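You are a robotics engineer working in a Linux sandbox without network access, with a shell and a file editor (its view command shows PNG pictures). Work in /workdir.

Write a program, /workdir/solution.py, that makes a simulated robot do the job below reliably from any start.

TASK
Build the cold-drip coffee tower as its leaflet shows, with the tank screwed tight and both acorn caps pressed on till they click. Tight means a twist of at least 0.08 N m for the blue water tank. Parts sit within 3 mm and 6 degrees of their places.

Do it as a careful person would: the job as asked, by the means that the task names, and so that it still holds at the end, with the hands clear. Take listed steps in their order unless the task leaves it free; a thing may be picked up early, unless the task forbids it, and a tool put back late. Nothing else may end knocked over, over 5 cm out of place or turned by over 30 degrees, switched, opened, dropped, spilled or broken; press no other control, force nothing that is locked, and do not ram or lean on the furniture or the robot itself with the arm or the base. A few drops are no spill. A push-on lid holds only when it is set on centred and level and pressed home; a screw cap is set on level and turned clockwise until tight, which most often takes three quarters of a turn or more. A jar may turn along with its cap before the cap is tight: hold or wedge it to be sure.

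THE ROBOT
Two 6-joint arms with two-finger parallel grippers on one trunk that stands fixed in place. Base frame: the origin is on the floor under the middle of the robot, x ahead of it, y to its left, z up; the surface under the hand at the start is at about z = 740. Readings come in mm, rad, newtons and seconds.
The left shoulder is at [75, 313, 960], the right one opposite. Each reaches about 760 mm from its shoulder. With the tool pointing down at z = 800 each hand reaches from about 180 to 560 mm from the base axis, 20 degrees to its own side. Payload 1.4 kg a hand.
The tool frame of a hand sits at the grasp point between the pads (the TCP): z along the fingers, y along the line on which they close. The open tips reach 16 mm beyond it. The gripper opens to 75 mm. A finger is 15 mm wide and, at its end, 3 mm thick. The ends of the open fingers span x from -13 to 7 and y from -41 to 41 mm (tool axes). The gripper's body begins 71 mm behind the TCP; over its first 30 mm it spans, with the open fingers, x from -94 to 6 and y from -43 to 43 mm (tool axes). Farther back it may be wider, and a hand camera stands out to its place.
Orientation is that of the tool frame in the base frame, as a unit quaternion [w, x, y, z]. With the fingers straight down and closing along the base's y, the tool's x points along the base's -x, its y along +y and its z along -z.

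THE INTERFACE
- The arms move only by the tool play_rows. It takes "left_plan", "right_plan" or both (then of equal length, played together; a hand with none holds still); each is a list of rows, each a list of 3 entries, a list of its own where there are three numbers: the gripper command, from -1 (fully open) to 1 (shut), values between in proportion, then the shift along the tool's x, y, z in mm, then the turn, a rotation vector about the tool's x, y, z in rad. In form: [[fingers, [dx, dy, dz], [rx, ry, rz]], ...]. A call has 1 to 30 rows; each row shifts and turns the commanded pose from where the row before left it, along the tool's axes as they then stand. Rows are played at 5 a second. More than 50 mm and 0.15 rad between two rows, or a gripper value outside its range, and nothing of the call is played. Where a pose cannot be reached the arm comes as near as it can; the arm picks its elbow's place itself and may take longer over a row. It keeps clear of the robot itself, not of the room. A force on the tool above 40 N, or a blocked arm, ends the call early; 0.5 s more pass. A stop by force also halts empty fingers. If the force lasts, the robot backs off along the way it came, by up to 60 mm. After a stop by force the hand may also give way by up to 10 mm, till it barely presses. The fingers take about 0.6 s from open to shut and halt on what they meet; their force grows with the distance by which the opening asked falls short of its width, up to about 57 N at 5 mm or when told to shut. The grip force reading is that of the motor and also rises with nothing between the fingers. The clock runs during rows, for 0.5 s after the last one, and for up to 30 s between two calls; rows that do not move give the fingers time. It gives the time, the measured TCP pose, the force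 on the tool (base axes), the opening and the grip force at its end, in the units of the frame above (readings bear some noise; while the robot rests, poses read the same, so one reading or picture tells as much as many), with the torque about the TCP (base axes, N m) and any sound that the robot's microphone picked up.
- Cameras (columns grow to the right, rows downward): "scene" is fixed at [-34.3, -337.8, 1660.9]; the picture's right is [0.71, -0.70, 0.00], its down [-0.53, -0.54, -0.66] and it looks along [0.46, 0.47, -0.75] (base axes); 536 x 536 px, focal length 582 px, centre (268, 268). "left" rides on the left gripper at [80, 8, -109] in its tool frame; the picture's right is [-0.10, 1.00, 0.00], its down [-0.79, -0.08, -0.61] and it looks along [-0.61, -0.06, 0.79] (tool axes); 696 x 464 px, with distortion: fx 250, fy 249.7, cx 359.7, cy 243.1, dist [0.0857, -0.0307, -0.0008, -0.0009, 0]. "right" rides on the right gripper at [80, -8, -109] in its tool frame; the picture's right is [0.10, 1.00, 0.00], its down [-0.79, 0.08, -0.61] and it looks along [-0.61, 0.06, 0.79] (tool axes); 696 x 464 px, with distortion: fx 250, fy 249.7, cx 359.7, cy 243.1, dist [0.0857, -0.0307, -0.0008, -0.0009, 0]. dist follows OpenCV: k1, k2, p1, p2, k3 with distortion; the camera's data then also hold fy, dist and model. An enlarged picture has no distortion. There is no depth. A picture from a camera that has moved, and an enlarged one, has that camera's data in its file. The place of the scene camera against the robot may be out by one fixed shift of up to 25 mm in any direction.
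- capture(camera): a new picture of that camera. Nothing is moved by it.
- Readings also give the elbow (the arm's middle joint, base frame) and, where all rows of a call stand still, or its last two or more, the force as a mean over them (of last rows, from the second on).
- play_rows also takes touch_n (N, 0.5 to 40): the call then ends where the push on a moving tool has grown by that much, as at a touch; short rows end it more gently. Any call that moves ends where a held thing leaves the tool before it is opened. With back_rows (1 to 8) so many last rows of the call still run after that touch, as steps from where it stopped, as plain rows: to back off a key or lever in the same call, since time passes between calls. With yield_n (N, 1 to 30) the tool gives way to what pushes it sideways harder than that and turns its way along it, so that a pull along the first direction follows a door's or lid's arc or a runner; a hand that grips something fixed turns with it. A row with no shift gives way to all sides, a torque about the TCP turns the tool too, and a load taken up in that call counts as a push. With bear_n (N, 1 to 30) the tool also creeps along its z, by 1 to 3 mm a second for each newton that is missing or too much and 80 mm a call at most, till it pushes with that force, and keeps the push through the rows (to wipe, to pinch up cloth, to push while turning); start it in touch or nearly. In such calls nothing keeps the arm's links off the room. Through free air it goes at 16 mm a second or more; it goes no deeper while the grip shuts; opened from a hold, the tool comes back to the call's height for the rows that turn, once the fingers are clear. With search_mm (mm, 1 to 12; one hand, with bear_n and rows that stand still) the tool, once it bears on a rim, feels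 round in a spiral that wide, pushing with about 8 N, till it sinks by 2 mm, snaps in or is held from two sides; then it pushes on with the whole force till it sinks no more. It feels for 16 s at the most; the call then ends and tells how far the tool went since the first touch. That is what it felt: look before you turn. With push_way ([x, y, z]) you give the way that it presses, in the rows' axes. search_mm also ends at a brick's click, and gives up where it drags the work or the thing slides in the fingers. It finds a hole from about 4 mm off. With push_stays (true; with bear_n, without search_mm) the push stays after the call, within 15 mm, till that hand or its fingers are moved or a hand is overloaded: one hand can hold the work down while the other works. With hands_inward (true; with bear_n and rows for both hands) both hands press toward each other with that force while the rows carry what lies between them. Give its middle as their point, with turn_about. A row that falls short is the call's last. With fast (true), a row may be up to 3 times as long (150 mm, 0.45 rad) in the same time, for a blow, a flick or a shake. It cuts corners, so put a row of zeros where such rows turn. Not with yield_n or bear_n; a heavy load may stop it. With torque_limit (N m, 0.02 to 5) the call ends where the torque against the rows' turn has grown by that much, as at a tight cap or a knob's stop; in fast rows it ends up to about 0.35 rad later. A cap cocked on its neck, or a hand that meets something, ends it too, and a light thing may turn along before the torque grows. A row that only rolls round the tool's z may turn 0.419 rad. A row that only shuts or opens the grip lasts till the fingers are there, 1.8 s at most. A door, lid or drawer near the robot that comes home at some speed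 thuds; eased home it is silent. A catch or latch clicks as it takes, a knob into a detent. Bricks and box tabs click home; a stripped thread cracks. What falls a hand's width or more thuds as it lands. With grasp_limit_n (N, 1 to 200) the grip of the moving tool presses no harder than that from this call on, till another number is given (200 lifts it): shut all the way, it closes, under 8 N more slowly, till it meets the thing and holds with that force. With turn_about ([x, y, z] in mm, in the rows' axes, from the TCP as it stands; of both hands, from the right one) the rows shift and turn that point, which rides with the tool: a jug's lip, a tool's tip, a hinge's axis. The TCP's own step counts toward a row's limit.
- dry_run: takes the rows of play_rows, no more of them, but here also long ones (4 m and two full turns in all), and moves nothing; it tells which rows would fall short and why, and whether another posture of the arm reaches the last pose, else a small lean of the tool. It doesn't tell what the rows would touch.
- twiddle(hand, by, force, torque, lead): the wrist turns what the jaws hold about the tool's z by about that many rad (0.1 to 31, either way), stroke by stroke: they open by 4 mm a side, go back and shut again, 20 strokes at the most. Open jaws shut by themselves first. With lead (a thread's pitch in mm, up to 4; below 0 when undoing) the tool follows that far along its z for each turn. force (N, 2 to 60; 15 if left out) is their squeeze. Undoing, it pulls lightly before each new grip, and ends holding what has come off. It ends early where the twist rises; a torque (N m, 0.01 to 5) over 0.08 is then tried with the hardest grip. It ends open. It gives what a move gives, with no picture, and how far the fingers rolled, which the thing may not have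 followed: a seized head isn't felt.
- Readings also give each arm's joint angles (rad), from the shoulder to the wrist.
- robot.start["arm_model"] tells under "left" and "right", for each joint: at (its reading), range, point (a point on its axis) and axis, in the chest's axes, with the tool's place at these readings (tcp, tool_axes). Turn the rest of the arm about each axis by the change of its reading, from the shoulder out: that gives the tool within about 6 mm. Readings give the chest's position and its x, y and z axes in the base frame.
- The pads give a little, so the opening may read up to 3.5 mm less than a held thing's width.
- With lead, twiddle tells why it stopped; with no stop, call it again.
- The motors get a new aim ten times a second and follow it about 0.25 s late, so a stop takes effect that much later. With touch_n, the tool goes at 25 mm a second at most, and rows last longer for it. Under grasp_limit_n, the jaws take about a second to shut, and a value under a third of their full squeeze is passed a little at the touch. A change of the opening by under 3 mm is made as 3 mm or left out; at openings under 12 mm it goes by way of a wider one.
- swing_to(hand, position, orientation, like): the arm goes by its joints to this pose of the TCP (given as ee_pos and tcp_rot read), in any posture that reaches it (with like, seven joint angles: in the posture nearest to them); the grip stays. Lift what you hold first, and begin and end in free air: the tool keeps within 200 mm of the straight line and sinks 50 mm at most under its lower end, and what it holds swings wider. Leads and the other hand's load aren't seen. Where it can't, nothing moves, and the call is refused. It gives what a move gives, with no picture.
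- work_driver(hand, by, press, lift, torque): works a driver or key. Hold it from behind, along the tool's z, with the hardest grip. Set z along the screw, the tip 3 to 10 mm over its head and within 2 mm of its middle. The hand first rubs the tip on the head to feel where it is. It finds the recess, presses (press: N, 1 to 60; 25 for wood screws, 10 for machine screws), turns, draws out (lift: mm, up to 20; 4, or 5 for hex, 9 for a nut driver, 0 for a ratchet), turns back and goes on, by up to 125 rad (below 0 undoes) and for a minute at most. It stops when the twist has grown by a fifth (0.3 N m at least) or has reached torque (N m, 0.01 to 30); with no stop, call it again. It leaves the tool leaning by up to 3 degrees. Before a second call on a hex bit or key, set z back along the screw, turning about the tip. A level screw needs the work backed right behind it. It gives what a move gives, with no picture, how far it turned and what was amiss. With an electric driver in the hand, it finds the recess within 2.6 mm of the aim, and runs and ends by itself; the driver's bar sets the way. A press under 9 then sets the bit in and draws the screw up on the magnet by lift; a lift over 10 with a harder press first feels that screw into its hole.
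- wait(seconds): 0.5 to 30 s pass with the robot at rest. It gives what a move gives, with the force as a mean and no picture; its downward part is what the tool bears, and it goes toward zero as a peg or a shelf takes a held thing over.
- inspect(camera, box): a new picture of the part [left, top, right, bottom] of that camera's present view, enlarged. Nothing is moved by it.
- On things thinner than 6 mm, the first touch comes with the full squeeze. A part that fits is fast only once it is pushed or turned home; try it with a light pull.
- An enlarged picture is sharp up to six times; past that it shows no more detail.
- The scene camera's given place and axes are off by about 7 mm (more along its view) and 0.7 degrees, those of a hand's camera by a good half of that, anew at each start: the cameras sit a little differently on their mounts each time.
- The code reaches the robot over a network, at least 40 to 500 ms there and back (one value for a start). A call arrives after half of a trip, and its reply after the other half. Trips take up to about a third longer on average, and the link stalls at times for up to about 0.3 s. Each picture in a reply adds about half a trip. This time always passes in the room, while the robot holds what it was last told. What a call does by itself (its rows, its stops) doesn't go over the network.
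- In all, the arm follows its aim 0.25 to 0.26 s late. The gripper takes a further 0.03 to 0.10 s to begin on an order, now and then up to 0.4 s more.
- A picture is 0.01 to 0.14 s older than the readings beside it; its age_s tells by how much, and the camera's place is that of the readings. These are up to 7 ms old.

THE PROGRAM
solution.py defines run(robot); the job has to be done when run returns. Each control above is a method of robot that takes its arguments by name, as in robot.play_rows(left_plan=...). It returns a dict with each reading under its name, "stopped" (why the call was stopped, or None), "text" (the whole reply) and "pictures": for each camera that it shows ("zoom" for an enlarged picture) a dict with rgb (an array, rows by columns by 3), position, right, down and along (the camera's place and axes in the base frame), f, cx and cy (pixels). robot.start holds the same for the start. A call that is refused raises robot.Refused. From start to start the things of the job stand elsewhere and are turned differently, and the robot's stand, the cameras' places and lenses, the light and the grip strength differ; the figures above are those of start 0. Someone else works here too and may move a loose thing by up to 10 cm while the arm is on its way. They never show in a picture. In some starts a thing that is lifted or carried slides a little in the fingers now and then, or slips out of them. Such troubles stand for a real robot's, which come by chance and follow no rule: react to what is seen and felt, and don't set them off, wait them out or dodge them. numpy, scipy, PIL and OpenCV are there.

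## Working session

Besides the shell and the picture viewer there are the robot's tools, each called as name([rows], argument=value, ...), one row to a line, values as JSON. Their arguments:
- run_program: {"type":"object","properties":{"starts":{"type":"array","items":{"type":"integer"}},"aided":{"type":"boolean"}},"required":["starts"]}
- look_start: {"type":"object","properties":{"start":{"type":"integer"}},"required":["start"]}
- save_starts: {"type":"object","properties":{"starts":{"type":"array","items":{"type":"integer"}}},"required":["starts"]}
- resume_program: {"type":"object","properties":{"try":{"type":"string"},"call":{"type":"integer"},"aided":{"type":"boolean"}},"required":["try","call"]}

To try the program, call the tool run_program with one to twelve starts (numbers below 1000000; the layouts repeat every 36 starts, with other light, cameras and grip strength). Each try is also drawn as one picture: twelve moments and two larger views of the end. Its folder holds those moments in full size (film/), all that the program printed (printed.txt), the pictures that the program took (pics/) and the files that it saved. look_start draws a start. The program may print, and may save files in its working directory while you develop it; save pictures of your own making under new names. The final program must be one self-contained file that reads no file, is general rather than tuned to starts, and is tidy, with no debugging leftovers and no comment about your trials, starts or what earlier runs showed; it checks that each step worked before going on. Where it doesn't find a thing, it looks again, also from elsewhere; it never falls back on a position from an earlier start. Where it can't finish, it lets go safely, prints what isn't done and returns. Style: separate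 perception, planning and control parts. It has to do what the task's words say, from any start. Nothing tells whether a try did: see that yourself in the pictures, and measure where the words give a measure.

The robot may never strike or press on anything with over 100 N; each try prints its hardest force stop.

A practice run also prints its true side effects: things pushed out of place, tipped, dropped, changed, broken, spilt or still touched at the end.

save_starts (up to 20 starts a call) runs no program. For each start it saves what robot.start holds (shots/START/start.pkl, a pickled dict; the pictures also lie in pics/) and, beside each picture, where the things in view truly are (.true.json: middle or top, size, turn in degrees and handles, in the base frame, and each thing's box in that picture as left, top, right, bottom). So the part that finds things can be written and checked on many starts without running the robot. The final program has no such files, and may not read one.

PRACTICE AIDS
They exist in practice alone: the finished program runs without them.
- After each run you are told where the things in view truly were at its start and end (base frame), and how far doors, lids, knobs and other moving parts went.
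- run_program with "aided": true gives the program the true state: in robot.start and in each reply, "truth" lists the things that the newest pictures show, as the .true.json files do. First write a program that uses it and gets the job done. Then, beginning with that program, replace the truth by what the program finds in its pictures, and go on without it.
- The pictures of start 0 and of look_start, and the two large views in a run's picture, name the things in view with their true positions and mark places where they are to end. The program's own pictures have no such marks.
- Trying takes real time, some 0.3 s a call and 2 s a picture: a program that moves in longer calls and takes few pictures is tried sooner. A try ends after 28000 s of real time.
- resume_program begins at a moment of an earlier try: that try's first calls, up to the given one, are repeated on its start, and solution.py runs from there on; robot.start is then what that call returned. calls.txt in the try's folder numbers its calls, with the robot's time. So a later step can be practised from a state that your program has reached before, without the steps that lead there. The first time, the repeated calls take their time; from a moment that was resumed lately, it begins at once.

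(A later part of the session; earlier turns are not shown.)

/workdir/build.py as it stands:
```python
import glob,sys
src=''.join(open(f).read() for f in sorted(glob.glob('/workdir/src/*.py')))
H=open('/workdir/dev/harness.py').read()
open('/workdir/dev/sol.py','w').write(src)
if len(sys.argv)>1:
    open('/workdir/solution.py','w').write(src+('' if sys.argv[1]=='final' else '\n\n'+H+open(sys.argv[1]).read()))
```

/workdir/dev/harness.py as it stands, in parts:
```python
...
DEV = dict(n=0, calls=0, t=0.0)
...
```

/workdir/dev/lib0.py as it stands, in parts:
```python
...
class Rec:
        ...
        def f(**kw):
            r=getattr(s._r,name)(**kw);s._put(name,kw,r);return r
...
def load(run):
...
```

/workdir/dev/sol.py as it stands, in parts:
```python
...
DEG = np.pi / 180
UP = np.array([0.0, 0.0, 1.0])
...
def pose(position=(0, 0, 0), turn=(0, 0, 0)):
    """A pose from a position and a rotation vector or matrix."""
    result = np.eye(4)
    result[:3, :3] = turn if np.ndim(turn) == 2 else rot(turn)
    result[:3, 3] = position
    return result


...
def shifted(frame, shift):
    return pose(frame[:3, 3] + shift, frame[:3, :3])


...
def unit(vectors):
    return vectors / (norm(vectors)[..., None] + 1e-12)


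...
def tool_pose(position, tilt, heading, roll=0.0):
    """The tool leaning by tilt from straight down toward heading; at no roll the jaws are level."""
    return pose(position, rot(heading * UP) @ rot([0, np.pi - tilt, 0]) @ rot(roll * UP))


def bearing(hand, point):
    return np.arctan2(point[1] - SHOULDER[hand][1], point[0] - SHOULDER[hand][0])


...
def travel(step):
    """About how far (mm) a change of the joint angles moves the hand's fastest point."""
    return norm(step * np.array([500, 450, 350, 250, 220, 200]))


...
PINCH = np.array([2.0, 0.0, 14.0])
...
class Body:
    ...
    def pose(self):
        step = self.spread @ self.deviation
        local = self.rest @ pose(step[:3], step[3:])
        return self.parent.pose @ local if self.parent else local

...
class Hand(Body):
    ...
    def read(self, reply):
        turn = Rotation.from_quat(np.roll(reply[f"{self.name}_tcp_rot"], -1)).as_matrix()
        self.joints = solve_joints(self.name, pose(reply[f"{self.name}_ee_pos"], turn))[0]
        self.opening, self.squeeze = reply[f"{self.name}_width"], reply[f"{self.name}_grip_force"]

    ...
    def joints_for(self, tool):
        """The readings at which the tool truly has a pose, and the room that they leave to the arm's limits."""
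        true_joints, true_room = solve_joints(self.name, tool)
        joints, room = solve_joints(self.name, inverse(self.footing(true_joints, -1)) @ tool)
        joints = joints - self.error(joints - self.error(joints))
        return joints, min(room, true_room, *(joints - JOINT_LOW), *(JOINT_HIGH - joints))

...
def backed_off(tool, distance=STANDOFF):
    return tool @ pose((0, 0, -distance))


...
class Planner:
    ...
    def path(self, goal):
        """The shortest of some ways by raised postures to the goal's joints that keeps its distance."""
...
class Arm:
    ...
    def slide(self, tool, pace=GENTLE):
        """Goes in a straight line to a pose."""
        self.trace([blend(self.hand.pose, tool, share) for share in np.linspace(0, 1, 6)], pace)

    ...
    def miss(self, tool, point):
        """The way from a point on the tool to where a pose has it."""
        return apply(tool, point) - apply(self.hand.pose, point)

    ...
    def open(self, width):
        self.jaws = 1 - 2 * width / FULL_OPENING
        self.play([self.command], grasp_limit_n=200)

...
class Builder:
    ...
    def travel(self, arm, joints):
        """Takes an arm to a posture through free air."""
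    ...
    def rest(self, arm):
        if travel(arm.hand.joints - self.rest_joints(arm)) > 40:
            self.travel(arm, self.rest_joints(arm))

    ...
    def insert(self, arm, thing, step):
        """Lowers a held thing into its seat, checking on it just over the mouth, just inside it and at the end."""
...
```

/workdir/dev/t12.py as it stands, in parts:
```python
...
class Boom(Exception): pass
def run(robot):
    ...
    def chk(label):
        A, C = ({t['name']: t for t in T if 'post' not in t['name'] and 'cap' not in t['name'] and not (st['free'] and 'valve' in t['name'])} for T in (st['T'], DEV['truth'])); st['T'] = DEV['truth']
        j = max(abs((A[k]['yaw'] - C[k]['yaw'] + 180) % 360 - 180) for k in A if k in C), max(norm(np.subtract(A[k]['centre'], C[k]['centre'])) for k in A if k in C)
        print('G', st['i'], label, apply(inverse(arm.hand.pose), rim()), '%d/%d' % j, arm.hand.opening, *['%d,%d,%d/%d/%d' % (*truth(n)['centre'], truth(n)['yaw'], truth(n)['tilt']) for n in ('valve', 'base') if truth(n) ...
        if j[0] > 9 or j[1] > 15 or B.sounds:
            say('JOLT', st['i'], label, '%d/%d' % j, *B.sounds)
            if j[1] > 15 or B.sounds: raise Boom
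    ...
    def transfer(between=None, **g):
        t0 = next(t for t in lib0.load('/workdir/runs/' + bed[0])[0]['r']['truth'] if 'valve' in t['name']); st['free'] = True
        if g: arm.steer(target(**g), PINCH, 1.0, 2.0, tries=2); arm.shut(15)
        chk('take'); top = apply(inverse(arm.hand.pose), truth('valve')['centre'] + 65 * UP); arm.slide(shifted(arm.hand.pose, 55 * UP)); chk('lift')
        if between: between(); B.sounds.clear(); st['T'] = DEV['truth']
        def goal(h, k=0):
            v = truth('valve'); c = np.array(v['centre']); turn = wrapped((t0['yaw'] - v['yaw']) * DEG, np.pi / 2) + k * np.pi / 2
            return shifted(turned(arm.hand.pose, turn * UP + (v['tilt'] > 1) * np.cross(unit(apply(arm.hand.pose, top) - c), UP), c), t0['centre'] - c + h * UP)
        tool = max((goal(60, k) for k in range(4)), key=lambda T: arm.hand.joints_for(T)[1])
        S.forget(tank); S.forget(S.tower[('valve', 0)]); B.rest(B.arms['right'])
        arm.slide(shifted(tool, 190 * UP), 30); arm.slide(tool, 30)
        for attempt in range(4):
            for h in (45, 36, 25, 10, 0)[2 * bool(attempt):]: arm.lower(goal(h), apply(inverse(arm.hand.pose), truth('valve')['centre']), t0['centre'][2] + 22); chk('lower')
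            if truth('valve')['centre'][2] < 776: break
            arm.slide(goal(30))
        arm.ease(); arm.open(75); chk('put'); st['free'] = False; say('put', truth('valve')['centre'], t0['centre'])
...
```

```bash
cd /workdir && cut -c1-200 runs/086_start54/out.txt | head -20; cat runs/086_start54/calls.txt | tail -12 | cut -c1-200; python3 - <<'EOF'
import sys; sys.path.insert(0,'dev')
import lib0
for run in ('070_start54','080_start54','084_start54','074_start54','086_start54'):
    L=lib0.load('/workdir/runs/'+run)
    T=[e['r']['truth'] for e in L if e['r'].get('truth')]
    print(run)
    for t in (T[0],T[-1]):
        print('  ', ' | '.join('%s %d,%d,%d/%d'%(x['name'][:9],*x['centre'],x['tilt']) for x in t))
EOF
```

```text
  look 1 c2 t1256 cpu2.9 tank sup 0.50 moved [ 0.  -0.4 -1.2 -0.5  0.1 -0.1] tower 0 0 0 0 0 0 0 0 0 0 71 90 46 91 70 off seat [ 0.1 -0.3  2. ] tilt 0.5 hand 1.2 2.0
G -1 take [-11.7  -0.2  -5.4] 0/0 55.2 563,202,948/-121/1 563,202,753/-118/0
G -1 lift [-19.4   4.3  -8.2] 0/0 55.2 566,202,997/-121/2 563,202,753/-118/0
   lower 1 True -31.0,23.0,11.0 -24.6,17.1,-7.0 rot [16.7 20.7 -6.8]
G -1 lower [  7.5  -5.8 -30.6] 21/58 54.8 482,1,809/-112/31 563,202,753/-118/0
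JOLT -1 lower 21/58
968 1253.4 s play_rows
969 1255.0 s play_rows
970 1256.4 s play_rows
971 1256.5 s capture
972 1256.7 s capture
973 1257.1 s inspect
974 1257.3 s inspect
975 1262.7 s play_rows
976 1266.4 s play_rows
977 1269.3 s play_rows
978 1271.7 s play_rows
979 1272.6 s play_rows
070_start54
   tower bas 563,202,753/0 | cork pad 563,202,754/0 | small car 563,203,789/0 | carafe fu 458,306,750/0 | two-pin p 532,146,813/0 | round-hol 563,202,855/0 | brass col 563,202,860/0 | amber bre 563,203,874/0 | stemmed f 563,203,873/0 | drip dish 563,203,905/0 | socket po 594,258,912/0 | socket po 532,146,912/0 | square-ho 562,202,951/0 | drip valv 563,202,948/1 | tank lid 460,-222,752/0 | acorn cap 594,258,966/0
   tower bas 563,202,753/0 | cork pad 563,202,754/0 | small car 563,203,789/0 | carafe fu 458,306,750/0 | two-pin p 532,146,813/0 | round-hol 563,202,855/0 | brass col 563,202,861/0 | amber bre 563,202,874/0 | stemmed f 563,202,873/0 | drip dish 563,202,906/0 | socket po 699,180,759/83 | socket po 629,73,758/82 | square-ho 632,148,764/83 | drip valv 485,-6,772/0 | tank lid 460,-222,752/0 | acorn cap 655,210,766/83
080_start54
   tower bas 563,202,753/0 | cork pad 563,202,754/0 | small car 563,203,789/0 | carafe fu 458,306,750/0 | two-pin p 532,146,813/0 | round-hol 563,202,855/0 | brass col 563,202,860/0 | amber bre 563,203,874/0 | stemmed f 563,203,873/0 | drip dish 563,203,905/0 | socket po 594,258,912/0 | socket po 532,146,912/0 | square-ho 562,202,951/0 | drip valv 563,202,948/1 | tank lid 460,-222,752/0 | acorn cap 594,258,966/0
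   tower bas 563,202,753/0 | cork pad 563,202,754/0 | small car 564,203,789/0 | carafe fu 458,306,750/0 | two-pin p 533,146,813/0 | round-hol 563,202,855/0 | brass col 563,202,861/0 | amber bre 564,201,874/0 | stemmed f 564,201,873/0 | drip dish 564,202,906/0 | socket po 721,150,763/90 | socket po 632,60,763/90 | square-ho 649,132,764/90 | drip valv 505,-16,772/0 | tank lid 460,-222,752/0 | acorn cap 684,188,763/90
084_start54
   tower bas 563,202,753/0 | cork pad 563,202,754/0 | small car 563,203,789/0 | carafe fu 458,306,750/0 | two-pin p 532,146,813/0 | round-hol 563,202,855/0 | brass col 563,202,860/0 | amber bre 563,203,874/0 | stemmed f 563,203,873/0 | drip dish 563,203,905/0 | socket po 594,258,912/0 | socket po 532,146,912/0 | square-ho 562,202,951/0 | drip valv 563,202,948/1 | tank lid 460,-222,752/0 | acorn cap 594,258,966/0
   tower bas 563,202,753/0 | cork pad 563,202,754/0 | small car 563,203,789/0 | carafe fu 458,306,750/0 | two-pin p 532,146,813/0 | round-hol 563,202,855/0 | brass col 563,202,860/0 | amber bre 563,203,874/0 | stemmed f 563,203,873/0 | drip dish 563,203,905/0 | socket po 441,216,757/80 | socket po 418,89,757/80 | square-ho 467,146,764/80 | drip valv 495,-3,774/7 | tank lid 460,-222,752/0 | acorn cap 493,207,766/80
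074_start54
   tower bas 563,202,753/0 | cork pad 563,202,754/0 | small car 563,203,789/0 | carafe fu 458,306,750/0 | two-pin p 532,146,813/0 | round-hol 563,202,855/0 | brass col 563,202,860/0 | amber bre 563,203,874/0 | stemmed f 563,203,873/0 | drip dish 563,203,905/0 | socket po 594,258,912/0 | socket po 532,146,912/0 | square-ho 562,202,951/0 | drip valv 563,202,948/1 | tank lid 460,-222,752/0 | acorn cap 594,258,966/0
   tower bas 563,202,753/0 | cork pad 563,202,754/0 | small car 563,203,789/0 | carafe fu 458,306,750/0 | two-pin p 532,146,813/0 | round-hol 563,202,855/0 | brass col 563,202,860/0 | amber bre 563,203,874/0 | stemmed f 563,203,873/0 | drip dish 563,203,905/0 | socket po 447,189,793/0 | socket po 388,76,793/0 | square-ho 418,132,831/0 | drip valv 523,-61,792/107 | tank lid 460,-222,752/0 | acorn cap 447,189,846/0
086_start54
   tower bas 563,202,753/0 | cork pad 563,202,754/0 | small car 563,203,789/0 | carafe fu 458,306,750/0 | two-pin p 532,146,813/0 | round-hol 563,202,855/0 | brass col 563,202,860/0 | amber bre 563,203,874/0 | stemmed f 563,203,873/0 | drip dish 563,203,905/0 | socket po 594,258,912/0 | socket po 532,146,912/0 | square-ho 562,202,951/0 | drip valv 563,202,948/1 | tank lid 460,-222,752/0 | acorn cap 594,258,966/0
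   tower bas 563,202,753/0 | cork pad 563,202,754/0 | small car 563,203,789/0 | carafe fu 458,306,750/0 | two-pin p 530,153,814/8 | round-hol 560,214,856/7 | brass col 559,215,861/7 | amber bre 558,216,875/7 | stemmed f 558,217,874/7 | drip dish 554,218,906/7 | socket po 545,295,869/20 | socket po 526,176,913/19 | square-ho 534,248,927/21 | drip valv 482,1,809/31 | tank lid 460,-222,752/0 | acorn cap 543,313,919/20
```

```bash
cd /workdir && grep -h "code\|variants" runs/084_start54/printed.txt | head -3; echo "look(); arm.call('wait', seconds=0.5); transfer(between=lambda: arm.slide(shifted(arm.hand.pose, 25 * UP))); visit(leaf); cycles(16, turn=8)" > dev/variants.txt
```

```text
(no output)
```

resume_program(try="053_start54", call=970, aided=true)

```text
start 54: the program ran to its end; ended at 1276 s after 10 calls; force stops 0; side effects: tower tank is still touched; picture: runs/087_start54/film.png
truly, at the start (base frame, mm): tower base middle [563.0, 202.0, 753.0], turned -118.0 degrees; cork pad middle [372.0, 606.0, 756.0], turned -123.0 degrees; small carafe middle [345.0, 517.0, 770.0], turned -95.0 degrees; carafe funnel middle [365.0, 393.0, 750.0], turned -83.0 degrees; two-pin post middle [621.0, 12.0, 809.0], turned -86.0 degrees; two-pin post middle [625.0, -48.0, 809.0], turned -86.0 degrees; round-hole shelf middle [493.0, 477.0, 757.0], turned -77.0 degrees; brass collar middle [412.0, 312.0, 747.0], turned -100.0 degrees; amber brew cup middle [370.0, 220.0, 770.0], turned -97.0 degrees; stemmed filter middle [414.0, 136.0, 765.0], turned -88.0 degrees; drip dish middle [383.0, 56.0, 747.0], turned -94.0 degrees; socket post middle [629.0, -108.0, 798.0], turned -86.0 degrees; socket post middle [633.0, -168.0, 798.0], turned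 -86.0 degrees; square-hole shelf middle [584.0, 498.0, 757.0], turned -77.0 degrees; drip valve middle [507.0, -16.0, 772.0], turned -106.0 degrees; tank lid middle [460.0, -222.0, 752.0], turned -89.0 degrees
truly, at the end (base frame, mm): tower base middle [563.0, 202.0, 753.0], turned -118.0 degrees; cork pad middle [563.0, 202.0, 754.0], turned -166.0 degrees; small carafe middle [563.0, 203.0, 789.0], turned -144.0 degrees; carafe funnel middle [458.0, 306.0, 750.0], turned -55.0 degrees; two-pin post middle [535.0, 144.0, 813.0], turned -79.0 degrees; round-hole shelf middle [567.0, 199.0, 855.0], turned -118.0 degrees; brass collar middle [566.0, 199.0, 861.0], turned -110.0 degrees; amber brew cup middle [567.0, 199.0, 874.0], turned -94.0 degrees; stemmed filter middle [567.0, 199.0, 873.0], turned -60.0 degrees; drip dish middle [569.0, 198.0, 906.0], turned -68.0 degrees; socket post middle [611.0, 242.0, 924.0], turned -39.0 degrees; socket post middle [541.0, 135.0, 914.0], turned -52.0 degrees; square-hole shelf middle [579.0, 183.0, 957.0], turned -124.0 degrees; drip valve middle [492.0, -13.0, 817.0], turned -107.0 degrees; tank lid middle [460.0, -222.0, 752.0], turned -89.0 degrees; acorn cap middle [616.0, 233.0, 977.0], turned -66.0 degrees
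JOLT -1 lower 5/26
```

```bash
cd /workdir && cut -c1-200 runs/087_start54/out.txt | head -20
```

```text
  look 1 c2 t1256 cpu3.8 tank sup 0.49 moved [-0.  -0.2 -1.3 -0.4  0.1 -0.1] tower 0 0 0 0 0 0 0 0 0 0 73 91 51 91 70 off seat [ 0.  -0.2  1.9] tilt 0.4 hand 1.2 2.0
G -1 take [-11.6  -0.2  -5.5] 0/0 55.2 563,202,948/-121/1 563,202,753/-118/0
G -1 lift [-22.2   5.2 -11.3] 0/0 55.2 566,202,999/-121/2 563,202,753/-118/0
   lower 0 True -15.0,3.0,-0.0 rot [ 5.   9.6 -1. ]
G -1 lower [ -1.9  -5.7 -13.7] 5/26 55.2 492,-13,817/-107/10 563,202,753/-118/0
JOLT -1 lower 5/26
```

View /workdir/runs/087_start54/film.png

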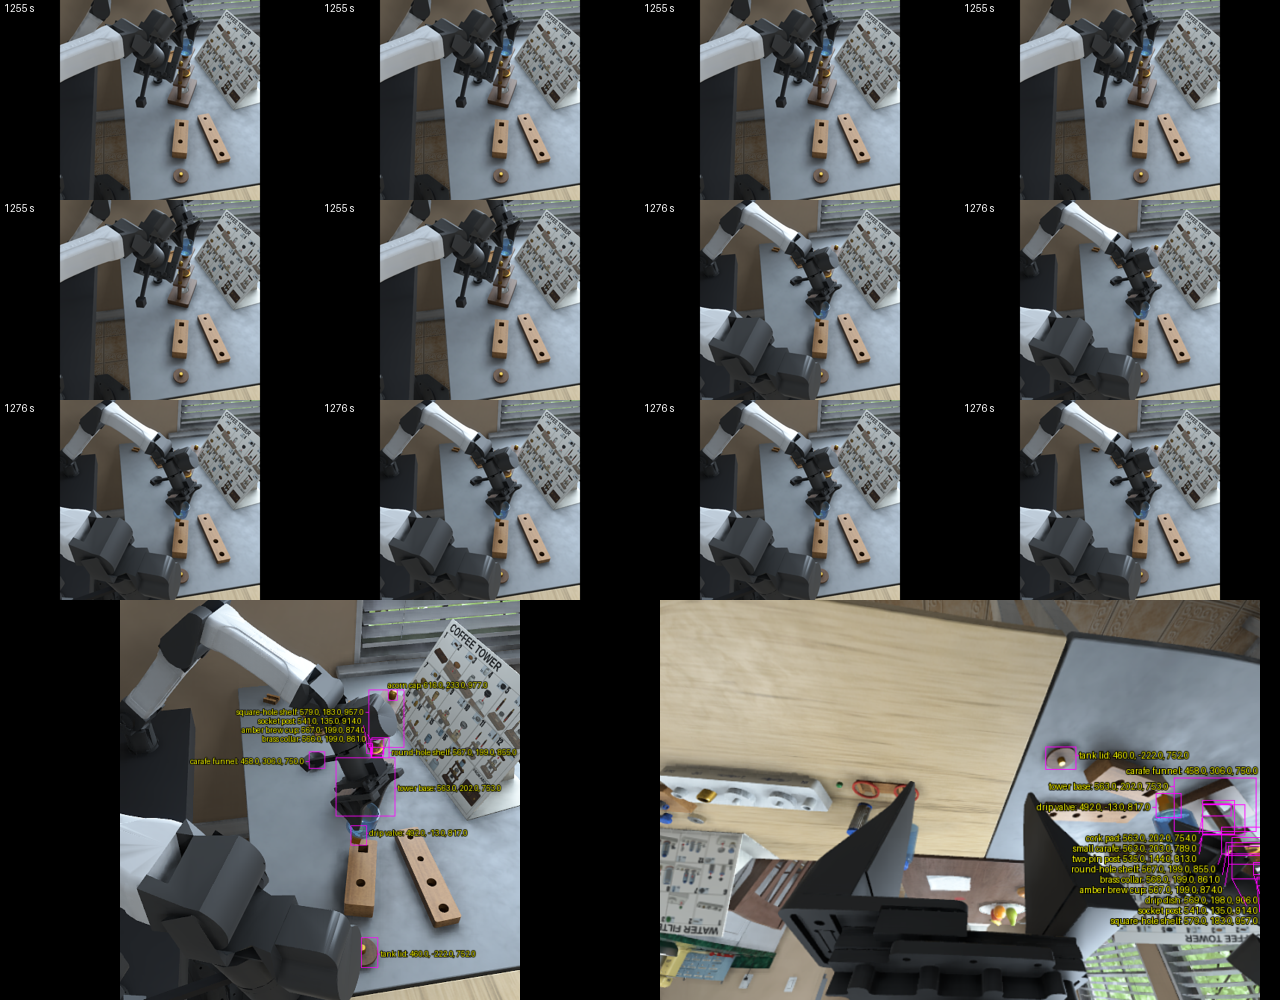

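```bash
cd /workdir && python3 - <<'EOF'
import sys; sys.path.insert(0,'dev')
import lib0
for run in ('084_start54','087_start54'):
    L=lib0.load('/workdir/runs/'+run)
    for e in L[:9]:
        print(run, e['name'], e.get('tag') and e['tag']['where'][-5:], e['r'].get('left_ee_pos'))
EOF
diff runs/084_start54/solution.py solution.py | head
```

```text
084_start54 start None [560.9, 206.1, 1019.3]
084_start54 inspect None None
084_start54 inspect None None
084_start54 play_rows ['transfer', 'slide', 'trace', 'follow', 'play'] [568.0, 209.3, 1066.7]
084_start54 play_rows ['transfer', 'rest', 'travel', 'follow', 'play'] [567.5, 208.4, 1066.7]
084_start54 play_rows ['transfer', 'slide', 'trace', 'follow', 'play'] [500.8, -17.9, 1090.6]
084_start54 play_rows ['transfer', 'slide', 'trace', 'follow', 'play'] [497.4, -11.6, 898.8]
084_start54 play_rows ['<module>', 'transfer', 'lower', 'nudge', 'play'] [498.2, -12.4, 892.2]
084_start54 play_rows ['<module>', 'transfer', 'lower', 'nudge', 'play'] [499.6, -16.1, 892.2]
087_start54 start None [560.9, 206.1, 1019.3]
087_start54 inspect None None
087_start54 inspect None None
087_start54 wait ['_run_module_as_main', '_run_code', '<module>', 'run', '<module>'] [560.9, 206.1, 1019.2]
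087_start54 play_rows ['transfer', 'slide', 'trace', 'follow', 'play'] [565.2, 206.8, 1065.3]
087_start54 play_rows ['transfer', 'slide', 'trace', 'follow', 'play'] [562.9, 208.4, 1078.4]
087_start54 play_rows ['transfer', 'rest', 'travel', 'follow', 'play'] [559.7, 208.3, 1068.2]
087_start54 play_rows ['transfer', 'slide', 'trace', 'follow', 'play'] [492.2, -11.1, 1067.8]
087_start54 play_rows ['transfer', 'slide', 'trace', 'follow', 'play'] [498.2, -22.3, 890.4]
```

```bash
cd /workdir && python3 - <<'EOF'
import sys; sys.path.insert(0,'dev')
import lib0, numpy as np
np.set_printoptions(precision=3, suppress=True, linewidth=200)
for run in ('084_start54','086_start54','087_start54'):
    L=lib0.load('/workdir/runs/'+run)
    L=[e for e in L if e['name']!='inspect'][1:8]
    for i,e in enumerate(L):
        nxt=next((f['tag']['before'] for f in L[i+1:] if f['tag']['h']=='left'),None)
        q=np.delete(e['r']['left_joint angles'],2)
        print(run[:3], e['tag']['h'][0], q, None if nxt is None else nxt-q, e['r']['left_wrist_force'], e['r']['right_wrist_force'])
EOF
```

```text
084 l [ 0.049  0.867  0.305  1.454  0.974 -0.846] [ 0.003  0.007 -0.072  0.075 -0.007 -0.002] [2.0, -0.2, -2.6] [-0.1, -0.5, 0.5]
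084 r [ 0.049  0.867  0.304  1.456  0.974 -0.846] [ 0.003  0.007 -0.071  0.073 -0.007 -0.002] [0.1, 0.6, -3.0] [4.8, -1.4, 3.4]
084 l [ 0.593  0.843  0.279  1.271  1.433 -0.134] [-0.001  0.022 -0.055  0.014  0.008  0.003] [-2.8, 1.2, -0.4] [2.8, -0.3, 0.9]
084 l [ 0.59   0.581  1.538  0.272  1.443 -0.129] [-0.001  0.006  0.005 -0.026  0.001 -0.002] [-0.1, 1.1, 0.8] [1.5, -0.9, 1.3]
084 l [ 0.592  0.599  1.534  0.265  1.443 -0.131] [ 0.001  0.    -0.008 -0.021 -0.001 -0.003] [-3.2, 1.1, -0.7] [3.2, 0.0, 1.5]
084 l [ 0.592  0.606  1.531  0.253  1.435 -0.131] [ 0.001 -0.002 -0.006 -0.026 -0.004 -0.002] [-6.5, 4.7, -1.8] [2.6, -0.1, 1.1]
084 l [ 0.59   0.606  1.531  0.229  1.426 -0.133] None [0.3, -0.2, 0.5] [2.1, -0.8, 0.4]
086 l [ 0.052  0.899  0.237  1.496  0.97  -0.85 ] [ 0.    -0.025 -0.004  0.033 -0.003  0.002] [2.3, -0.8, -3.3] [-0.1, -0.5, 0.5]
086 r [ 0.052  0.911  0.236  1.525  0.97  -0.85 ] [ 0.    -0.037 -0.003  0.004 -0.003  0.002] [2.0, 0.0, -3.2] [3.3, -1.1, 1.1]
086 l [ 0.572  0.841  0.349  1.283  1.386 -0.122] [ 0.009  0.047 -0.118  0.049  0.003  0.009] [0.7, 1.0, -0.5] [2.7, -0.9, 1.1]
086 l [ 0.585  0.667  1.389  0.414  1.393 -0.108] [-0.     0.002  0.007 -0.019 -0.005 -0.002] [3.6, -3.2, -0.7] [3.2, 0.0, 0.6]
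086 l [ 0.579  0.644  1.532  0.209  1.396 -0.063] None [4.6, -4.4, -2.1] [1.9, -0.4, 1.0]
087 l [ 0.052  0.63   0.934  1.075  0.969 -0.846] [ 0.003  0.005 -0.006  0.013  0.002 -0.005] [4.3, 0.7, 3.0] [0.1, -0.3, -0.4]
087 l [ 0.052  0.901  0.239  1.501  0.969 -0.85 ] [ 0.    -0.027 -0.006  0.028 -0.002  0.002] [2.6, 0.1, -3.1] [0.2, -0.6, 0.5]
087 l [ 0.052  0.876  0.234  1.501  0.977 -0.846] [ 0.    -0.02  -0.003  0.029 -0.007 -0.003] [1.2, -1.0, -1.1] [0.0, 0.2, 0.6]
087 r [ 0.052  0.892  0.236  1.524  0.977 -0.846] [ 0.    -0.036 -0.005  0.006 -0.007 -0.003] [1.5, -1.3, -3.1] [4.4, 0.0, 1.7]
087 l [ 0.569  0.85   0.33   1.309  1.361 -0.124] [ 0.005  0.041 -0.1    0.036  0.     0.005] [-1.5, 0.6, -0.8] [3.2, 0.0, 1.5]
087 l [ 0.581  0.689  1.353  0.449  1.367 -0.115] None [0.1, -0.9, -0.7] [3.5, -0.6, 0.9]
```

```bash
cd /workdir && python3 - <<'EOF'
s=open('dev/t12.py').read()
s=s.replace("arm.slide(shifted(arm.hand.pose, 55 * UP)); chk('lift')","arm.slide(shifted(arm.hand.pose, 42 * UP)); chk('lift'); arm.slide(shifted(arm.hand.pose, (-80, 20, 3)))")
s=s.replace("arm.slide(shifted(tool, 190 * UP), 30)","arm.slide(shifted(tool, (-40, 0, 170)), 30)")
open('dev/t12.py','w').write(s)
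EOF
python3 build.py dev/t12.py; echo "look(); transfer(); visit(leaf); cycles(16, turn=8)" > dev/variants.txt
```

```text
(no output)
```

resume_program(try="053_start54", call=970, aided=true)

```text
start 54: the program ran to its end; ended at 1446 s after 132 calls; force stops 0; side effects: none; picture: runs/088_start54/film.png
truly, at the start (base frame, mm): tower base middle [563.0, 202.0, 753.0], turned -118.0 degrees; cork pad middle [372.0, 606.0, 756.0], turned -123.0 degrees; small carafe middle [345.0, 517.0, 770.0], turned -95.0 degrees; carafe funnel middle [365.0, 393.0, 750.0], turned -83.0 degrees; two-pin post middle [621.0, 12.0, 809.0], turned -86.0 degrees; two-pin post middle [625.0, -48.0, 809.0], turned -86.0 degrees; round-hole shelf middle [493.0, 477.0, 757.0], turned -77.0 degrees; brass collar middle [412.0, 312.0, 747.0], turned -100.0 degrees; amber brew cup middle [370.0, 220.0, 770.0], turned -97.0 degrees; stemmed filter middle [414.0, 136.0, 765.0], turned -88.0 degrees; drip dish middle [383.0, 56.0, 747.0], turned -94.0 degrees; socket post middle [629.0, -108.0, 798.0], turned -86.0 degrees; socket post middle [633.0, -168.0, 798.0], turned -86.0 degrees; square-hole shelf middle [584.0, 498.0, 757.0], turned -77.0 degrees; drip valve middle [507.0, -16.0, 772.0], turned -106.0 degrees; tank lid middle [460.0, -222.0, 752.0], turned -89.0 degrees
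truly, at the end (base frame, mm): tower base middle [563.0, 202.0, 753.0], turned -118.0 degrees; small carafe middle [563.0, 203.0, 789.0], turned -144.0 degrees; carafe funnel middle [458.0, 306.0, 750.0], turned -55.0 degrees; two-pin post middle [532.0, 146.0, 813.0], turned -79.0 degrees; round-hole shelf middle [563.0, 202.0, 855.0], turned -119.0 degrees; brass collar middle [563.0, 202.0, 860.0], turned -111.0 degrees; amber brew cup middle [563.0, 203.0, 874.0], turned -95.0 degrees; stemmed filter middle [563.0, 203.0, 873.0], turned -61.0 degrees; drip dish middle [563.0, 203.0, 905.0], turned -69.0 degrees; socket post middle [593.0, 258.0, 912.0], turned -35.0 degrees; socket post middle [532.0, 146.0, 912.0], turned -48.0 degrees; square-hole shelf middle [562.0, 202.0, 951.0], turned -119.0 degrees; drip valve middle [493.0, -2.0, 772.0], turned -98.0 degrees; tank lid middle [460.0, -222.0, 752.0], turned -89.0 degrees; acorn cap middle [593.0, 258.0, 966.0], turned -61.0 degrees; acorn cap middle [532.0, 146.0, 966.0], turned -74.0 degrees
put [490.0, -9.0, 772.0] [507.0, -16.0, 772.0]
leaf -9.798283065946075
NONE in 16
```

```bash
cd /workdir && cat > dev/yaws.py <<'EOF'
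import sys; sys.path.insert(0,'/workdir/dev')
import lib0, numpy as np
L=lib0.load('/workdir/runs/'+sys.argv[1]); a,b=int(sys.argv[2]),int(sys.argv[3])
last=None
for i,e in enumerate(L):
    T=e['r'].get('truth')
    if not T or not a<=i<=b: continue
    s=' '.join('%s:%d'%(x['name'].split()[-1][:3],x['yaw']) for x in T)
    if s!=last: print(i, e['r'].get('time_s'), (e.get('tag') or {}).get('where',[''])[-4:][0], s)
    last=s
EOF
python3 dev/yaws.py 088_start54 0 200 | cut -c1-200 | head -40; head -12 runs/088_start54/out.txt | cut -c1-160
```

```text
0 1256.4  bas:-118 pad:-166 car:-144 fun:-55 pos:-79 she:-119 col:-111 cup:-95 fil:-61 dis:-69 pos:-35 pos:-48 she:-119 val:-121 lid:-89 cap:-61
4 1266.1 slide bas:-118 pad:-166 car:-144 fun:-55 pos:-79 she:-119 col:-111 cup:-95 fil:-61 dis:-69 pos:-35 pos:-48 she:-119 val:-120 lid:-89 cap:-61
6 1272.6 slide bas:-118 pad:-166 car:-144 fun:-55 pos:-79 she:-119 col:-111 cup:-95 fil:-61 dis:-69 pos:-35 pos:-48 she:-119 val:-106 lid:-89 cap:-61
9 1276.8 transfer bas:-118 pad:-166 car:-144 fun:-55 pos:-79 she:-119 col:-111 cup:-95 fil:-61 dis:-69 pos:-35 pos:-48 she:-119 val:-107 lid:-89 cap:-61
13 1280.1 transfer bas:-118 pad:-166 car:-144 fun:-55 pos:-79 she:-119 col:-111 cup:-95 fil:-61 dis:-69 pos:-35 pos:-48 she:-119 val:-106 lid:-89 cap:-61
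17 1283.5 transfer bas:-118 pad:-166 car:-144 fun:-55 pos:-79 she:-119 col:-111 cup:-95 fil:-61 dis:-69 pos:-35 pos:-48 she:-119 val:-105 lid:-89 cap:-61
20 1286.0 transfer bas:-118 pad:-166 car:-144 fun:-55 pos:-79 she:-119 col:-111 cup:-95 fil:-61 dis:-69 pos:-35 pos:-48 she:-119 val:-106 lid:-89 cap:-61
27 1291.8 transfer bas:-118 pad:-166 car:-144 fun:-55 pos:-79 she:-119 col:-111 cup:-95 fil:-61 dis:-69 pos:-35 pos:-48 she:-119 val:-107 lid:-89 cap:-61
28 1292.6 transfer bas:-118 pad:-166 car:-144 fun:-55 pos:-79 she:-119 col:-111 cup:-95 fil:-61 dis:-69 pos:-35 pos:-48 she:-119 val:-106 lid:-89 cap:-61
37 1300.7 <module> bas:-118 pad:-166 car:-144 fun:-55 pos:-79 she:-119 col:-111 cup:-95 fil:-61 dis:-69 pos:-35 pos:-48 she:-119 val:-88 lid:-89 cap:-61
48 1330.0 slide bas:-118 pad:-166 car:-144 fun:-55 pos:-79 she:-119 col:-111 cup:-95 fil:-61 dis:-69 pos:-35 pos:-48 she:-119 val:-93 lid:-89 cap:-61
52 1335.8 <module> bas:-118 pad:-166 car:-144 fun:-55 pos:-79 she:-119 col:-111 cup:-95 fil:-61 dis:-69 pos:-35 pos:-48 she:-119 val:-92 lid:-89 cap:-61
53 1337.0 <module> bas:-118 pad:-166 car:-144 fun:-55 pos:-79 she:-119 col:-111 cup:-95 fil:-61 dis:-69 pos:-35 pos:-48 she:-119 val:-98 lid:-89 cap:-61
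58 1343.8 <module> bas:-118 pad:-166 car:-144 fun:-55 pos:-79 she:-119 col:-111 cup:-95 fil:-61 dis:-69 pos:-35 pos:-48 she:-119 val:-97 lid:-89 cap:-61
59 1345.1 <module> bas:-118 pad:-166 car:-144 fun:-55 pos:-79 she:-119 col:-111 cup:-95 fil:-61 dis:-69 pos:-35 pos:-48 she:-119 val:-98 lid:-89 cap:-61
65 1353.4 <module> bas:-118 pad:-166 car:-144 fun:-55 pos:-79 she:-119 col:-111 cup:-95 fil:-61 dis:-69 pos:-35 pos:-48 she:-119 val:-99 lid:-89 cap:-61
66 1354.5 <module> bas:-118 pad:-166 car:-144 fun:-55 pos:-79 she:-119 col:-111 cup:-95 fil:-61 dis:-69 pos:-35 pos:-48 she:-119 val:-98 lid:-89 cap:-61
68 1358.4 <module> bas:-118 pad:-166 car:-144 fun:-55 pos:-79 she:-119 col:-111 cup:-95 fil:-61 dis:-69 pos:-35 pos:-48 she:-119 val:-97 lid:-89 cap:-61
69 1359.6 <module> bas:-118 pad:-166 car:-144 fun:-55 pos:-79 she:-119 col:-111 cup:-95 fil:-61 dis:-69 pos:-35 pos:-48 she:-119 val:-98 lid:-89 cap:-61
70 1360.6 <module> bas:-118 pad:-166 car:-144 fun:-55 pos:-79 she:-119 col:-111 cup:-95 fil:-61 dis:-69 pos:-35 pos:-48 she:-119 val:-97 lid:-89 cap:-61
73 1365.5 <module> bas:-118 pad:-166 car:-144 fun:-55 pos:-79 she:-119 col:-111 cup:-95 fil:-61 dis:-69 pos:-35 pos:-48 she:-119 val:-99 lid:-89 cap:-61
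76 1370.4 <module> bas:-118 pad:-166 car:-144 fun:-55 pos:-79 she:-119 col:-111 cup:-95 fil:-61 dis:-69 pos:-35 pos:-48 she:-119 val:-97 lid:-89 cap:-61
77 1371.7 <module> bas:-118 pad:-166 car:-144 fun:-55 pos:-79 she:-119 col:-111 cup:-95 fil:-61 dis:-69 pos:-35 pos:-48 she:-119 val:-99 lid:-89 cap:-61
78 1372.7 <module> bas:-118 pad:-166 car:-144 fun:-55 pos:-79 she:-119 col:-111 cup:-95 fil:-61 dis:-69 pos:-35 pos:-48 she:-119 val:-98 lid:-89 cap:-61
80 1376.8 <module> bas:-118 pad:-166 car:-144 fun:-55 pos:-79 she:-119 col:-111 cup:-95 fil:-61 dis:-69 pos:-35 pos:-48 she:-119 val:-97 lid:-89 cap:-61
81 1378.0 <module> bas:-118 pad:-166 car:-144 fun:-55 pos:-79 she:-119 col:-111 cup:-95 fil:-61 dis:-69 pos:-35 pos:-48 she:-119 val:-99 lid:-89 cap:-61
86 1384.5 <module> bas:-118 pad:-166 car:-144 fun:-55 pos:-79 she:-119 col:-111 cup:-95 fil:-61 dis:-69 pos:-35 pos:-48 she:-119 val:-98 lid:-89 cap:-61
92 1392.4 <module> bas:-118 pad:-166 car:-144 fun:-55 pos:-79 she:-119 col:-111 cup:-95 fil:-61 dis:-69 pos:-35 pos:-48 she:-119 val:-97 lid:-89 cap:-61
93 1394.1 <module> bas:-118 pad:-166 car:-144 fun:-55 pos:-79 she:-119 col:-111 cup:-95 fil:-61 dis:-69 pos:-35 pos:-48 she:-119 val:-98 lid:-89 cap:-61
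108 1414.5 <module> bas:-118 pad:-166 car:-144 fun:-55 pos:-79 she:-119 col:-111 cup:-95 fil:-61 dis:-69 pos:-35 pos:-48 she:-119 val:-97 lid:-89 cap:-61
109 1415.7 <module> bas:-118 pad:-166 car:-144 fun:-55 pos:-79 she:-119 col:-111 cup:-95 fil:-61 dis:-69 pos:-35 pos:-48 she:-119 val:-98 lid:-89 cap:-61
118 1429.1 <module> bas:-118 pad:-166 car:-144 fun:-55 pos:-79 she:-119 col:-111 cup:-95 fil:-61 dis:-69 pos:-35 pos:-48 she:-119 val:-96 lid:-89 cap:-61
119 1430.4 <module> bas:-118 pad:-166 car:-144 fun:-55 pos:-79 she:-119 col:-111 cup:-95 fil:-61 dis:-69 pos:-35 pos:-48 she:-119 val:-97 lid:-89 cap:-61
122 1435.5 <module> bas:-118 pad:-166 car:-144 fun:-55 pos:-79 she:-119 col:-111 cup:-95 fil:-61 dis:-69 pos:-35 pos:-48 she:-119 val:-96 lid:-89 cap:-61
123 1436.7 <module> bas:-118 pad:-166 car:-144 fun:-55 pos:-79 she:-119 col:-111 cup:-95 fil:-61 dis:-69 pos:-35 pos:-48 she:-119 val:-98 lid:-89 cap:-61
128 1443.5 <module> bas:-118 pad:-166 car:-144 fun:-55 pos:-79 she:-119 col:-111 cup:-95 fil:-61 dis:-69 pos:-35 pos:-48 she:-119 val:-97 lid:-89 cap:-61
129 1444.7 <module> bas:-118 pad:-166 car:-144 fun:-55 pos:-79 she:-119 col:-111 cup:-95 fil:-61 dis:-69 pos:-35 pos:-48 she:-119 val:-98 lid:-89 cap:-61
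  look 1 c2 t1256 cpu3.5 tank sup 0.48 moved [-0.  -0.3 -1.3 -0.4  0.1 -0.1] tower 0 0 0 0 0 0 0 0 0 0 73 90 51 91 70 off seat [ 0.  -0.2  1.9] tilt 0.4 hand 1.
G -1 take [-11.6  -0.2  -5.5] 0/0 55.2 563,202,948/-121/1 563,202,753/-118/0
G -1 lift [-14.3   1.   -6.1] 0/0 55.2 566,202,985/-121/1 563,202,753/-118/0
   lower 4 True -4.0,2.0,10.0 -3.4,2.1,3.5 -2.0,1.5,3.0 -1.3,1.8,2.0 -0.2,0.4,-2.0 rot [ 1.   1.3 -0.3]
G -1 lower [-10.3  -0.6  -6.9] 0/0 55.2 507,-15,815/-107/1 563,202,753/-118/0
   lower 4 True -0.0,1.0,7.0 0.8,1.4,6.4 1.1,0.6,5.9 -0.4,1.0,3.0 -1.2,1.6,-3.0 rot [ 0.2  0.3 -0.2]
G -1 lower [-9.8  1.2 -7.4] 0/0 55.2 507,-13,805/-106/1 563,202,753/-118/0
   lower 4 True -0.0,3.0,8.0 0.1,3.1,5.8 0.8,2.6,3.4 1.3,1.3,1.5 1.6,0.4,-0.4 rot [0.1 0.  0.2]
G -1 lower [-9.9  1.9 -7.8] 0/0 55.2 509,-15,797/-105/1 563,202,753/-118/0
   lower 10 True 2.0,1.0,15.0 1.7,1.3,13.4 0.1,-1.0,13.6 1.8,-1.8,13.5 0.9,-0.9,11.8 0.2,-0.9,11.5 -0.7,-0.4,10.2 -0.6,0.0,8.5 -0.5,-0.1,7.0 -0.5,1.2,2.3 -0.4,1
G -1 lower [-9.2  1.7 -8.5] 0/0 55.2 506,-15,782/-106/1 563,202,753/-118/0
   lower 6 True -1.0,1.0,10.0 -1.1,0.7,6.4 -1.1,0.6,5.1 -1.2,0.3,1.5 -0.7,0.3,0.6 0.4,-0.4,0.7 0.5,-0.4,0.5 rot [ 0.1  0.2 -0.1]
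```

```bash
cd /workdir; echo "visit(leaf); cycles(30, turn=8)" > dev/variants.txt; cat >> dev/acts.py <<'EOF'
def visit2(act, *a):
    home = arm.hand.pose; arm.slide(backed_off(home)); B.rest(B.arms['right'])
    act(*a)
    arm.jaws = -1.0; B.travel(arm, arm.hand.joints_for(backed_off(home))[0]); arm.slide(home); B.sounds.clear(); st['T'] = DEV['truth']
def leaf2(point=(753, 359, 820), push=14):
    point = np.array(point, float); n = unit(np.array([0.85, 0.15, -0.5]))
    tool = max((tool_pose(point, t * DEG, bearing('left', point)) @ pose((-5, 0, -16)) for t in (55, 65, 75)), key=lambda T: min(arm.hand.joints_for(shifted(T, 14 * n))[1], 0.2))
    arm.jaws = 1.0; far = shifted(tool, -40 * n)
    B.travel(arm, arm.hand.joints_for(far)[0])
    for d in range(-10, push + 1, 4): arm.slide(shifted(tool, d * n), 6); print('leaf', d, '%.1f' % -(arm.miss(tool, PINCH) @ n))
    arm.slide(far)
EOF
echo "visit2(leaf2); cycles(30, turn=8)" > dev/variants.txt
```

```text
(no output)
```

resume_program(try="053_start54", call=970, aided=true)

```text
start 54: the program ran to its end; ended at 1319 s after 37 calls; force stops 0; side effects: none; picture: runs/089_start54/film.png
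truly, at the start (base frame, mm): tower base middle [563.0, 202.0, 753.0], turned -118.0 degrees; cork pad middle [372.0, 606.0, 756.0], turned -123.0 degrees; small carafe middle [345.0, 517.0, 770.0], turned -95.0 degrees; carafe funnel middle [365.0, 393.0, 750.0], turned -83.0 degrees; two-pin post middle [621.0, 12.0, 809.0], turned -86.0 degrees; two-pin post middle [625.0, -48.0, 809.0], turned -86.0 degrees; round-hole shelf middle [493.0, 477.0, 757.0], turned -77.0 degrees; brass collar middle [412.0, 312.0, 747.0], turned -100.0 degrees; amber brew cup middle [370.0, 220.0, 770.0], turned -97.0 degrees; stemmed filter middle [414.0, 136.0, 765.0], turned -88.0 degrees; drip dish middle [383.0, 56.0, 747.0], turned -94.0 degrees; socket post middle [629.0, -108.0, 798.0], turned -86.0 degrees; socket post middle [633.0, -168.0, 798.0], turned -86.0 degrees; square-hole shelf middle [584.0, 498.0, 757.0], turned -77.0 degrees; drip valve middle [507.0, -16.0, 772.0], turned -106.0 degrees; tank lid middle [460.0, -222.0, 752.0], turned -89.0 degrees
truly, at the end (base frame, mm): tower base middle [563.0, 202.0, 753.0], turned -118.0 degrees; cork pad middle [562.0, 202.0, 754.0], turned -166.0 degrees; small carafe middle [562.0, 203.0, 789.0], turned -144.0 degrees; carafe funnel middle [458.0, 306.0, 750.0], turned -55.0 degrees; two-pin post middle [528.0, 145.0, 814.0], turned -88.0 degrees; round-hole shelf middle [562.0, 197.0, 856.0], turned -125.0 degrees; brass collar middle [562.0, 198.0, 862.0], turned -99.0 degrees; amber brew cup middle [560.0, 197.0, 877.0], turned -75.0 degrees; stemmed filter middle [558.0, 197.0, 877.0], turned -76.0 degrees; drip dish middle [556.0, 196.0, 912.0], turned -87.0 degrees; socket post middle [608.0, 246.0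, 915.0], turned -72.0 degrees; socket post middle [536.0, 140.0, 923.0], turned -59.0 degrees; square-hole shelf middle [580.0, 191.0, 957.0], turned -124.0 degrees; drip valve middle [579.0, 191.0, 954.0], turned -124.0 degrees; tank lid middle [460.0, -222.0, 752.0], turned -89.0 degrees; acorn cap middle [618.0, 243.0, 967.0], turned -99.0 degrees
JOLT 2 open 20/21
```

```bash
cd /workdir && cut -c1-170 runs/089_start54/out.txt | head -40; grep "^G" runs/088_start54/out.txt | cut -c1-100 | sed -n 7,30p
```

```text
   shut left 55.5 tilt 41 head -61 hand moved [ 0.8 -1.2 -0.9  0.3  0.3 -0.2]
G -1 first [40.  -1.  51.3] 0/1 75.0 562,202,948/-121/0 563,202,753/-118/0
  look 1 c5 t1260 cpu2.6 tank sup 0.51 moved [-0.4 -0.2 -1.4  0.3  0.  -0.1] tower 0 0 0 0 0 0 0 0 0 0 70 90 49 89 75 off seat [ 0.  -0.1  2. ] tilt 0.3 hand 1.2 1.9
leaf -10 -10.3
leaf -6 -6.0
leaf -2 -2.1
leaf 2 2.6
leaf 6 3.9
leaf 10 7.9
leaf 14 11.2
   steer 3 False [ 0.6 -0.2 -0.6] rot [ 0.3  0.3 -0. ]
G 0 steer [-9.1  0.  -3.3] 0/0 75.0 562,202,948/-121/0 563,202,753/-118/0
   shut left 55.5 tilt 34 head -22 hand moved [ 1.2 -1.9  0.3  0.3  0.3  0.1]
G 0 shut [-10.3   1.9  -3.7] 0/1 55.5 562,202,948/-121/0 563,202,753/-118/0
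G 0 move [-10.6   0.5  -3.5] 1/1 55.5 563,202,948/-122/0 563,202,753/-118/0
G 0 open [-9.  -1.3 -3.9] 1/1 75.0 562,202,948/-121/0 563,202,753/-118/0
   steer 3 False [-0.5 -0.2  0.1] rot [-0.   0.  -0.1]
G 1 steer [-9.7  0.4 -2.1] 0/0 75.0 562,202,948/-121/0 563,202,753/-118/0
   shut left 55.5 tilt 35 head -21 hand moved [-0.3 -0.5 -0.1  0.1 -0.1 -0. ]
G 1 shut [-10.2   1.3  -1.5] 0/1 55.5 563,202,948/-121/1 563,202,753/-118/0
G 1 move [-9.9  0.2 -1.1] 0/1 55.5 563,202,948/-121/0 563,202,753/-118/0
G 1 open [-9.8 -0.6 -1.8] 0/0 75.0 563,202,948/-121/0 563,202,753/-118/0
   steer 1 True [ 0.5  0.8 -0.5] rot [0.1 0.3 0. ]
G 2 steer [-9.6 -0.9 -2.9] 0/0 75.0 563,202,948/-121/0 563,202,753/-118/0
   shut left 55.2 tilt 35 head -22 hand moved [ 0.1 -0.5  0.2  0.5 -0.1 -0. ]
G 2 shut [-9.4  0.5 -3.3] 0/1 55.2 563,203,948/-121/1 563,202,753/-118/0
G 2 move [-9.2  2.  -3.8] 0/1 55.2 563,202,948/-121/1 563,202,753/-118/0
G 2 open [-30.7   3.6   0. ] 20/21 75.0 581,194,957/-123/14 563,202,753/-118/0
JOLT 2 open 20/21
G -1 lower [-8.2  1.5 -8.7] 0/0 55.2 507,-16,772/-106/2 563,202,753/-118/0
G -1 put [  5.2  -6.7 -18.8] 0/0 75.0 490,-9,772/-88/0 563,202,753/-118/0
G 0 steer [-11.5  -0.2  -2.6] 0/0 74.8 494,-3,772/-93/0 563,202,753/-118/0
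G 0 shut [-11.6   1.4  -2.2] 1/1 55.5 495,-2,772/-92/0 563,202,753/-118/0
G 0 move [-12.5   1.   -1.5] 6/0 55.5 495,-2,772/-98/1 563,202,753/-118/0
G 0 open [-12.3   1.2  -1.4] 0/0 74.5 495,-2,772/-98/0 563,202,753/-118/0
G 1 steer [-6.5 -0.4 -2.3] 0/0 74.5 495,-2,772/-98/0 563,202,753/-118/0
G 1 shut [-5.6  0.9 -2.4] 1/0 55.5 495,-2,772/-97/1 563,202,753/-118/0
G 1 move [-5.9 -0.6 -2.5] 1/0 55.5 495,-2,772/-98/1 563,202,753/-118/0
G 1 open [-5.8 -1.1 -2.3] 0/0 74.5 495,-2,772/-98/0 563,202,753/-118/0
G 2 steer [-10.1  -0.   -3. ] 0/0 74.5 495,-2,772/-98/0 563,202,753/-118/0
G 2 shut [-11.2   1.3  -3.2] 0/0 55.0 495,-2,772/-98/0 563,202,753/-118/0
G 2 move [-11.4  -0.3  -2.8] 1/0 55.0 495,-2,772/-99/0 563,202,753/-118/0
G 2 open [-11.5  -0.4  -2.9] 1/0 75.0 495,-2,772/-98/0 563,202,753/-118/0
G 3 steer [-10.4   0.5  -2.3] 0/0 75.0 495,-2,772/-98/0 563,202,753/-118/0
G 3 shut [-8.7  0.8 -1.3] 1/0 54.8 495,-2,772/-97/1 563,202,753/-118/0
G 3 move [-8.2  1.6 -1.9] 1/0 54.8 495,-2,772/-98/1 563,202,753/-118/0
G 3 open [-7.7  2.1 -2. ] 1/0 74.8 495,-2,772/-97/0 563,202,753/-118/0
G 4 steer [-9.7 -0.9 -2.3] 0/0 74.8 495,-2,772/-97/0 563,202,753/-118/0
G 4 shut [-10.4  -0.8  -2.8] 0/0 54.8 495,-2,772/-97/1 563,202,753/-118/0
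G 4 move [-10.9   0.8  -2.7] 2/0 54.8 495,-2,772/-99/0 563,202,753/-118/0
G 4 open [-12.6   0.7  -2.9] 0/0 74.8 495,-2,772/-99/0 563,202,753/-118/0
G 5 steer [-9.6 -0.1 -1.7] 0/0 74.8 495,-2,772/-99/0 563,202,753/-118/0
G 5 shut [-8.1  1.2 -1.5] 2/0 54.8 495,-2,772/-97/1 563,202,753/-118/0
```

```bash
cd /workdir && echo "visit2(leaf2, (753, 359, 820), 34); cycles(30, turn=8)" > dev/variants.txt
```

```text
(no output)
```

resume_program(try="053_start54", call=970, aided=true)

```text
start 54: the program ran to its end; ended at 1333 s after 44 calls; force stops 1, the hardest at 73 N; side effects: tower collar on the floor; tower cup on the floor; tower filter on the floor; tower dish on the floor; tower upper0 on the floor; tower cap0 on the floor; picture: runs/090_start54/film.png
truly, at the start (base frame, mm): tower base middle [563.0, 202.0, 753.0], turned -118.0 degrees; cork pad middle [372.0, 606.0, 756.0], turned -123.0 degrees; small carafe middle [345.0, 517.0, 770.0], turned -95.0 degrees; carafe funnel middle [365.0, 393.0, 750.0], turned -83.0 degrees; two-pin post middle [621.0, 12.0, 809.0], turned -86.0 degrees; two-pin post middle [625.0, -48.0, 809.0], turned -86.0 degrees; round-hole shelf middle [493.0, 477.0, 757.0], turned -77.0 degrees; brass collar middle [412.0, 312.0, 747.0], turned -100.0 degrees; amber brew cup middle [370.0, 220.0, 770.0], turned -97.0 degrees; stemmed filter middle [414.0, 136.0, 765.0], turned -88.0 degrees; drip dish middle [383.0, 56.0, 747.0], turned -94.0 degrees; socket post middle [629.0, -108.0, 798.0], turned -86.0 degrees; socket post middle [633.0, -168.0, 798.0], turned -86.0 degrees; square-hole shelf middle [584.0, 498.0, 757.0], turned -77.0 degrees; drip valve middle [507.0, -16.0, 772.0], turned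 -106.0 degrees; tank lid middle [460.0, -222.0, 752.0], turned -89.0 degrees
truly, at the end (base frame, mm): tower base middle [592.0, 256.0, 753.0], turned -113.0 degrees; cork pad middle [592.0, 257.0, 754.0], turned -167.0 degrees; small carafe middle [592.0, 257.0, 789.0], turned -157.0 degrees; carafe funnel middle [458.0, 306.0, 750.0], turned -55.0 degrees; two-pin post middle [617.0, 314.0, 813.0], turned -56.0 degrees; two-pin post middle [766.0, -273.0, 756.0], turned -165.0 degrees; round-hole shelf middle [413.0, 161.0, 757.0], turned 46.0 degrees; brass collar middle [1616.0, 692.0, 826.0], turned 38.0 degrees; amber brew cup middle [1905.0, 634.0, 777.0], turned -155.0 degrees; stemmed filter middle [2228.0, 676.0, 659.0], turned -81.0 degrees; drip dish middle [1318.0, 556.0, 251.0], turned 19.0 degrees; socket post middle [-169.0, -392.0, 624.0], turned 158.0 degrees; socket post middle [585.0, -109.0, 753.0], turned -172.0 degrees; square-hole shelf middle [527.0, -61.0, 805.0], turned 7.0 degrees; drip valve middle [527.0, -49.0, 806.0], turned 6.0 degrees; tank lid middle [460.0, -222.0, 752.0], turned -89.0 degrees
EXC 2  the force on the tool passed its limit at 73 N (the readings are from after the stop); the commanded pose is now the measured one
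```

```bash
cd /workdir && grep -h "leaf\|TEXT" runs/090_start54/out.txt | cut -c1-100 | head -20
```

```text
leaf -10 -9.7
leaf -6 -5.5
leaf -2 -1.5
leaf 2 3.0
leaf 6 3.6
leaf 10 7.6
leaf 14 10.6
leaf 18 15.1
leaf 22 19.3
leaf 26 22.2
leaf 30 26.2
leaf 34 30.1
   TEXT 42 stopped in row 1 (left hand): the force on the tool passed its limit at 73 N (the reading
```

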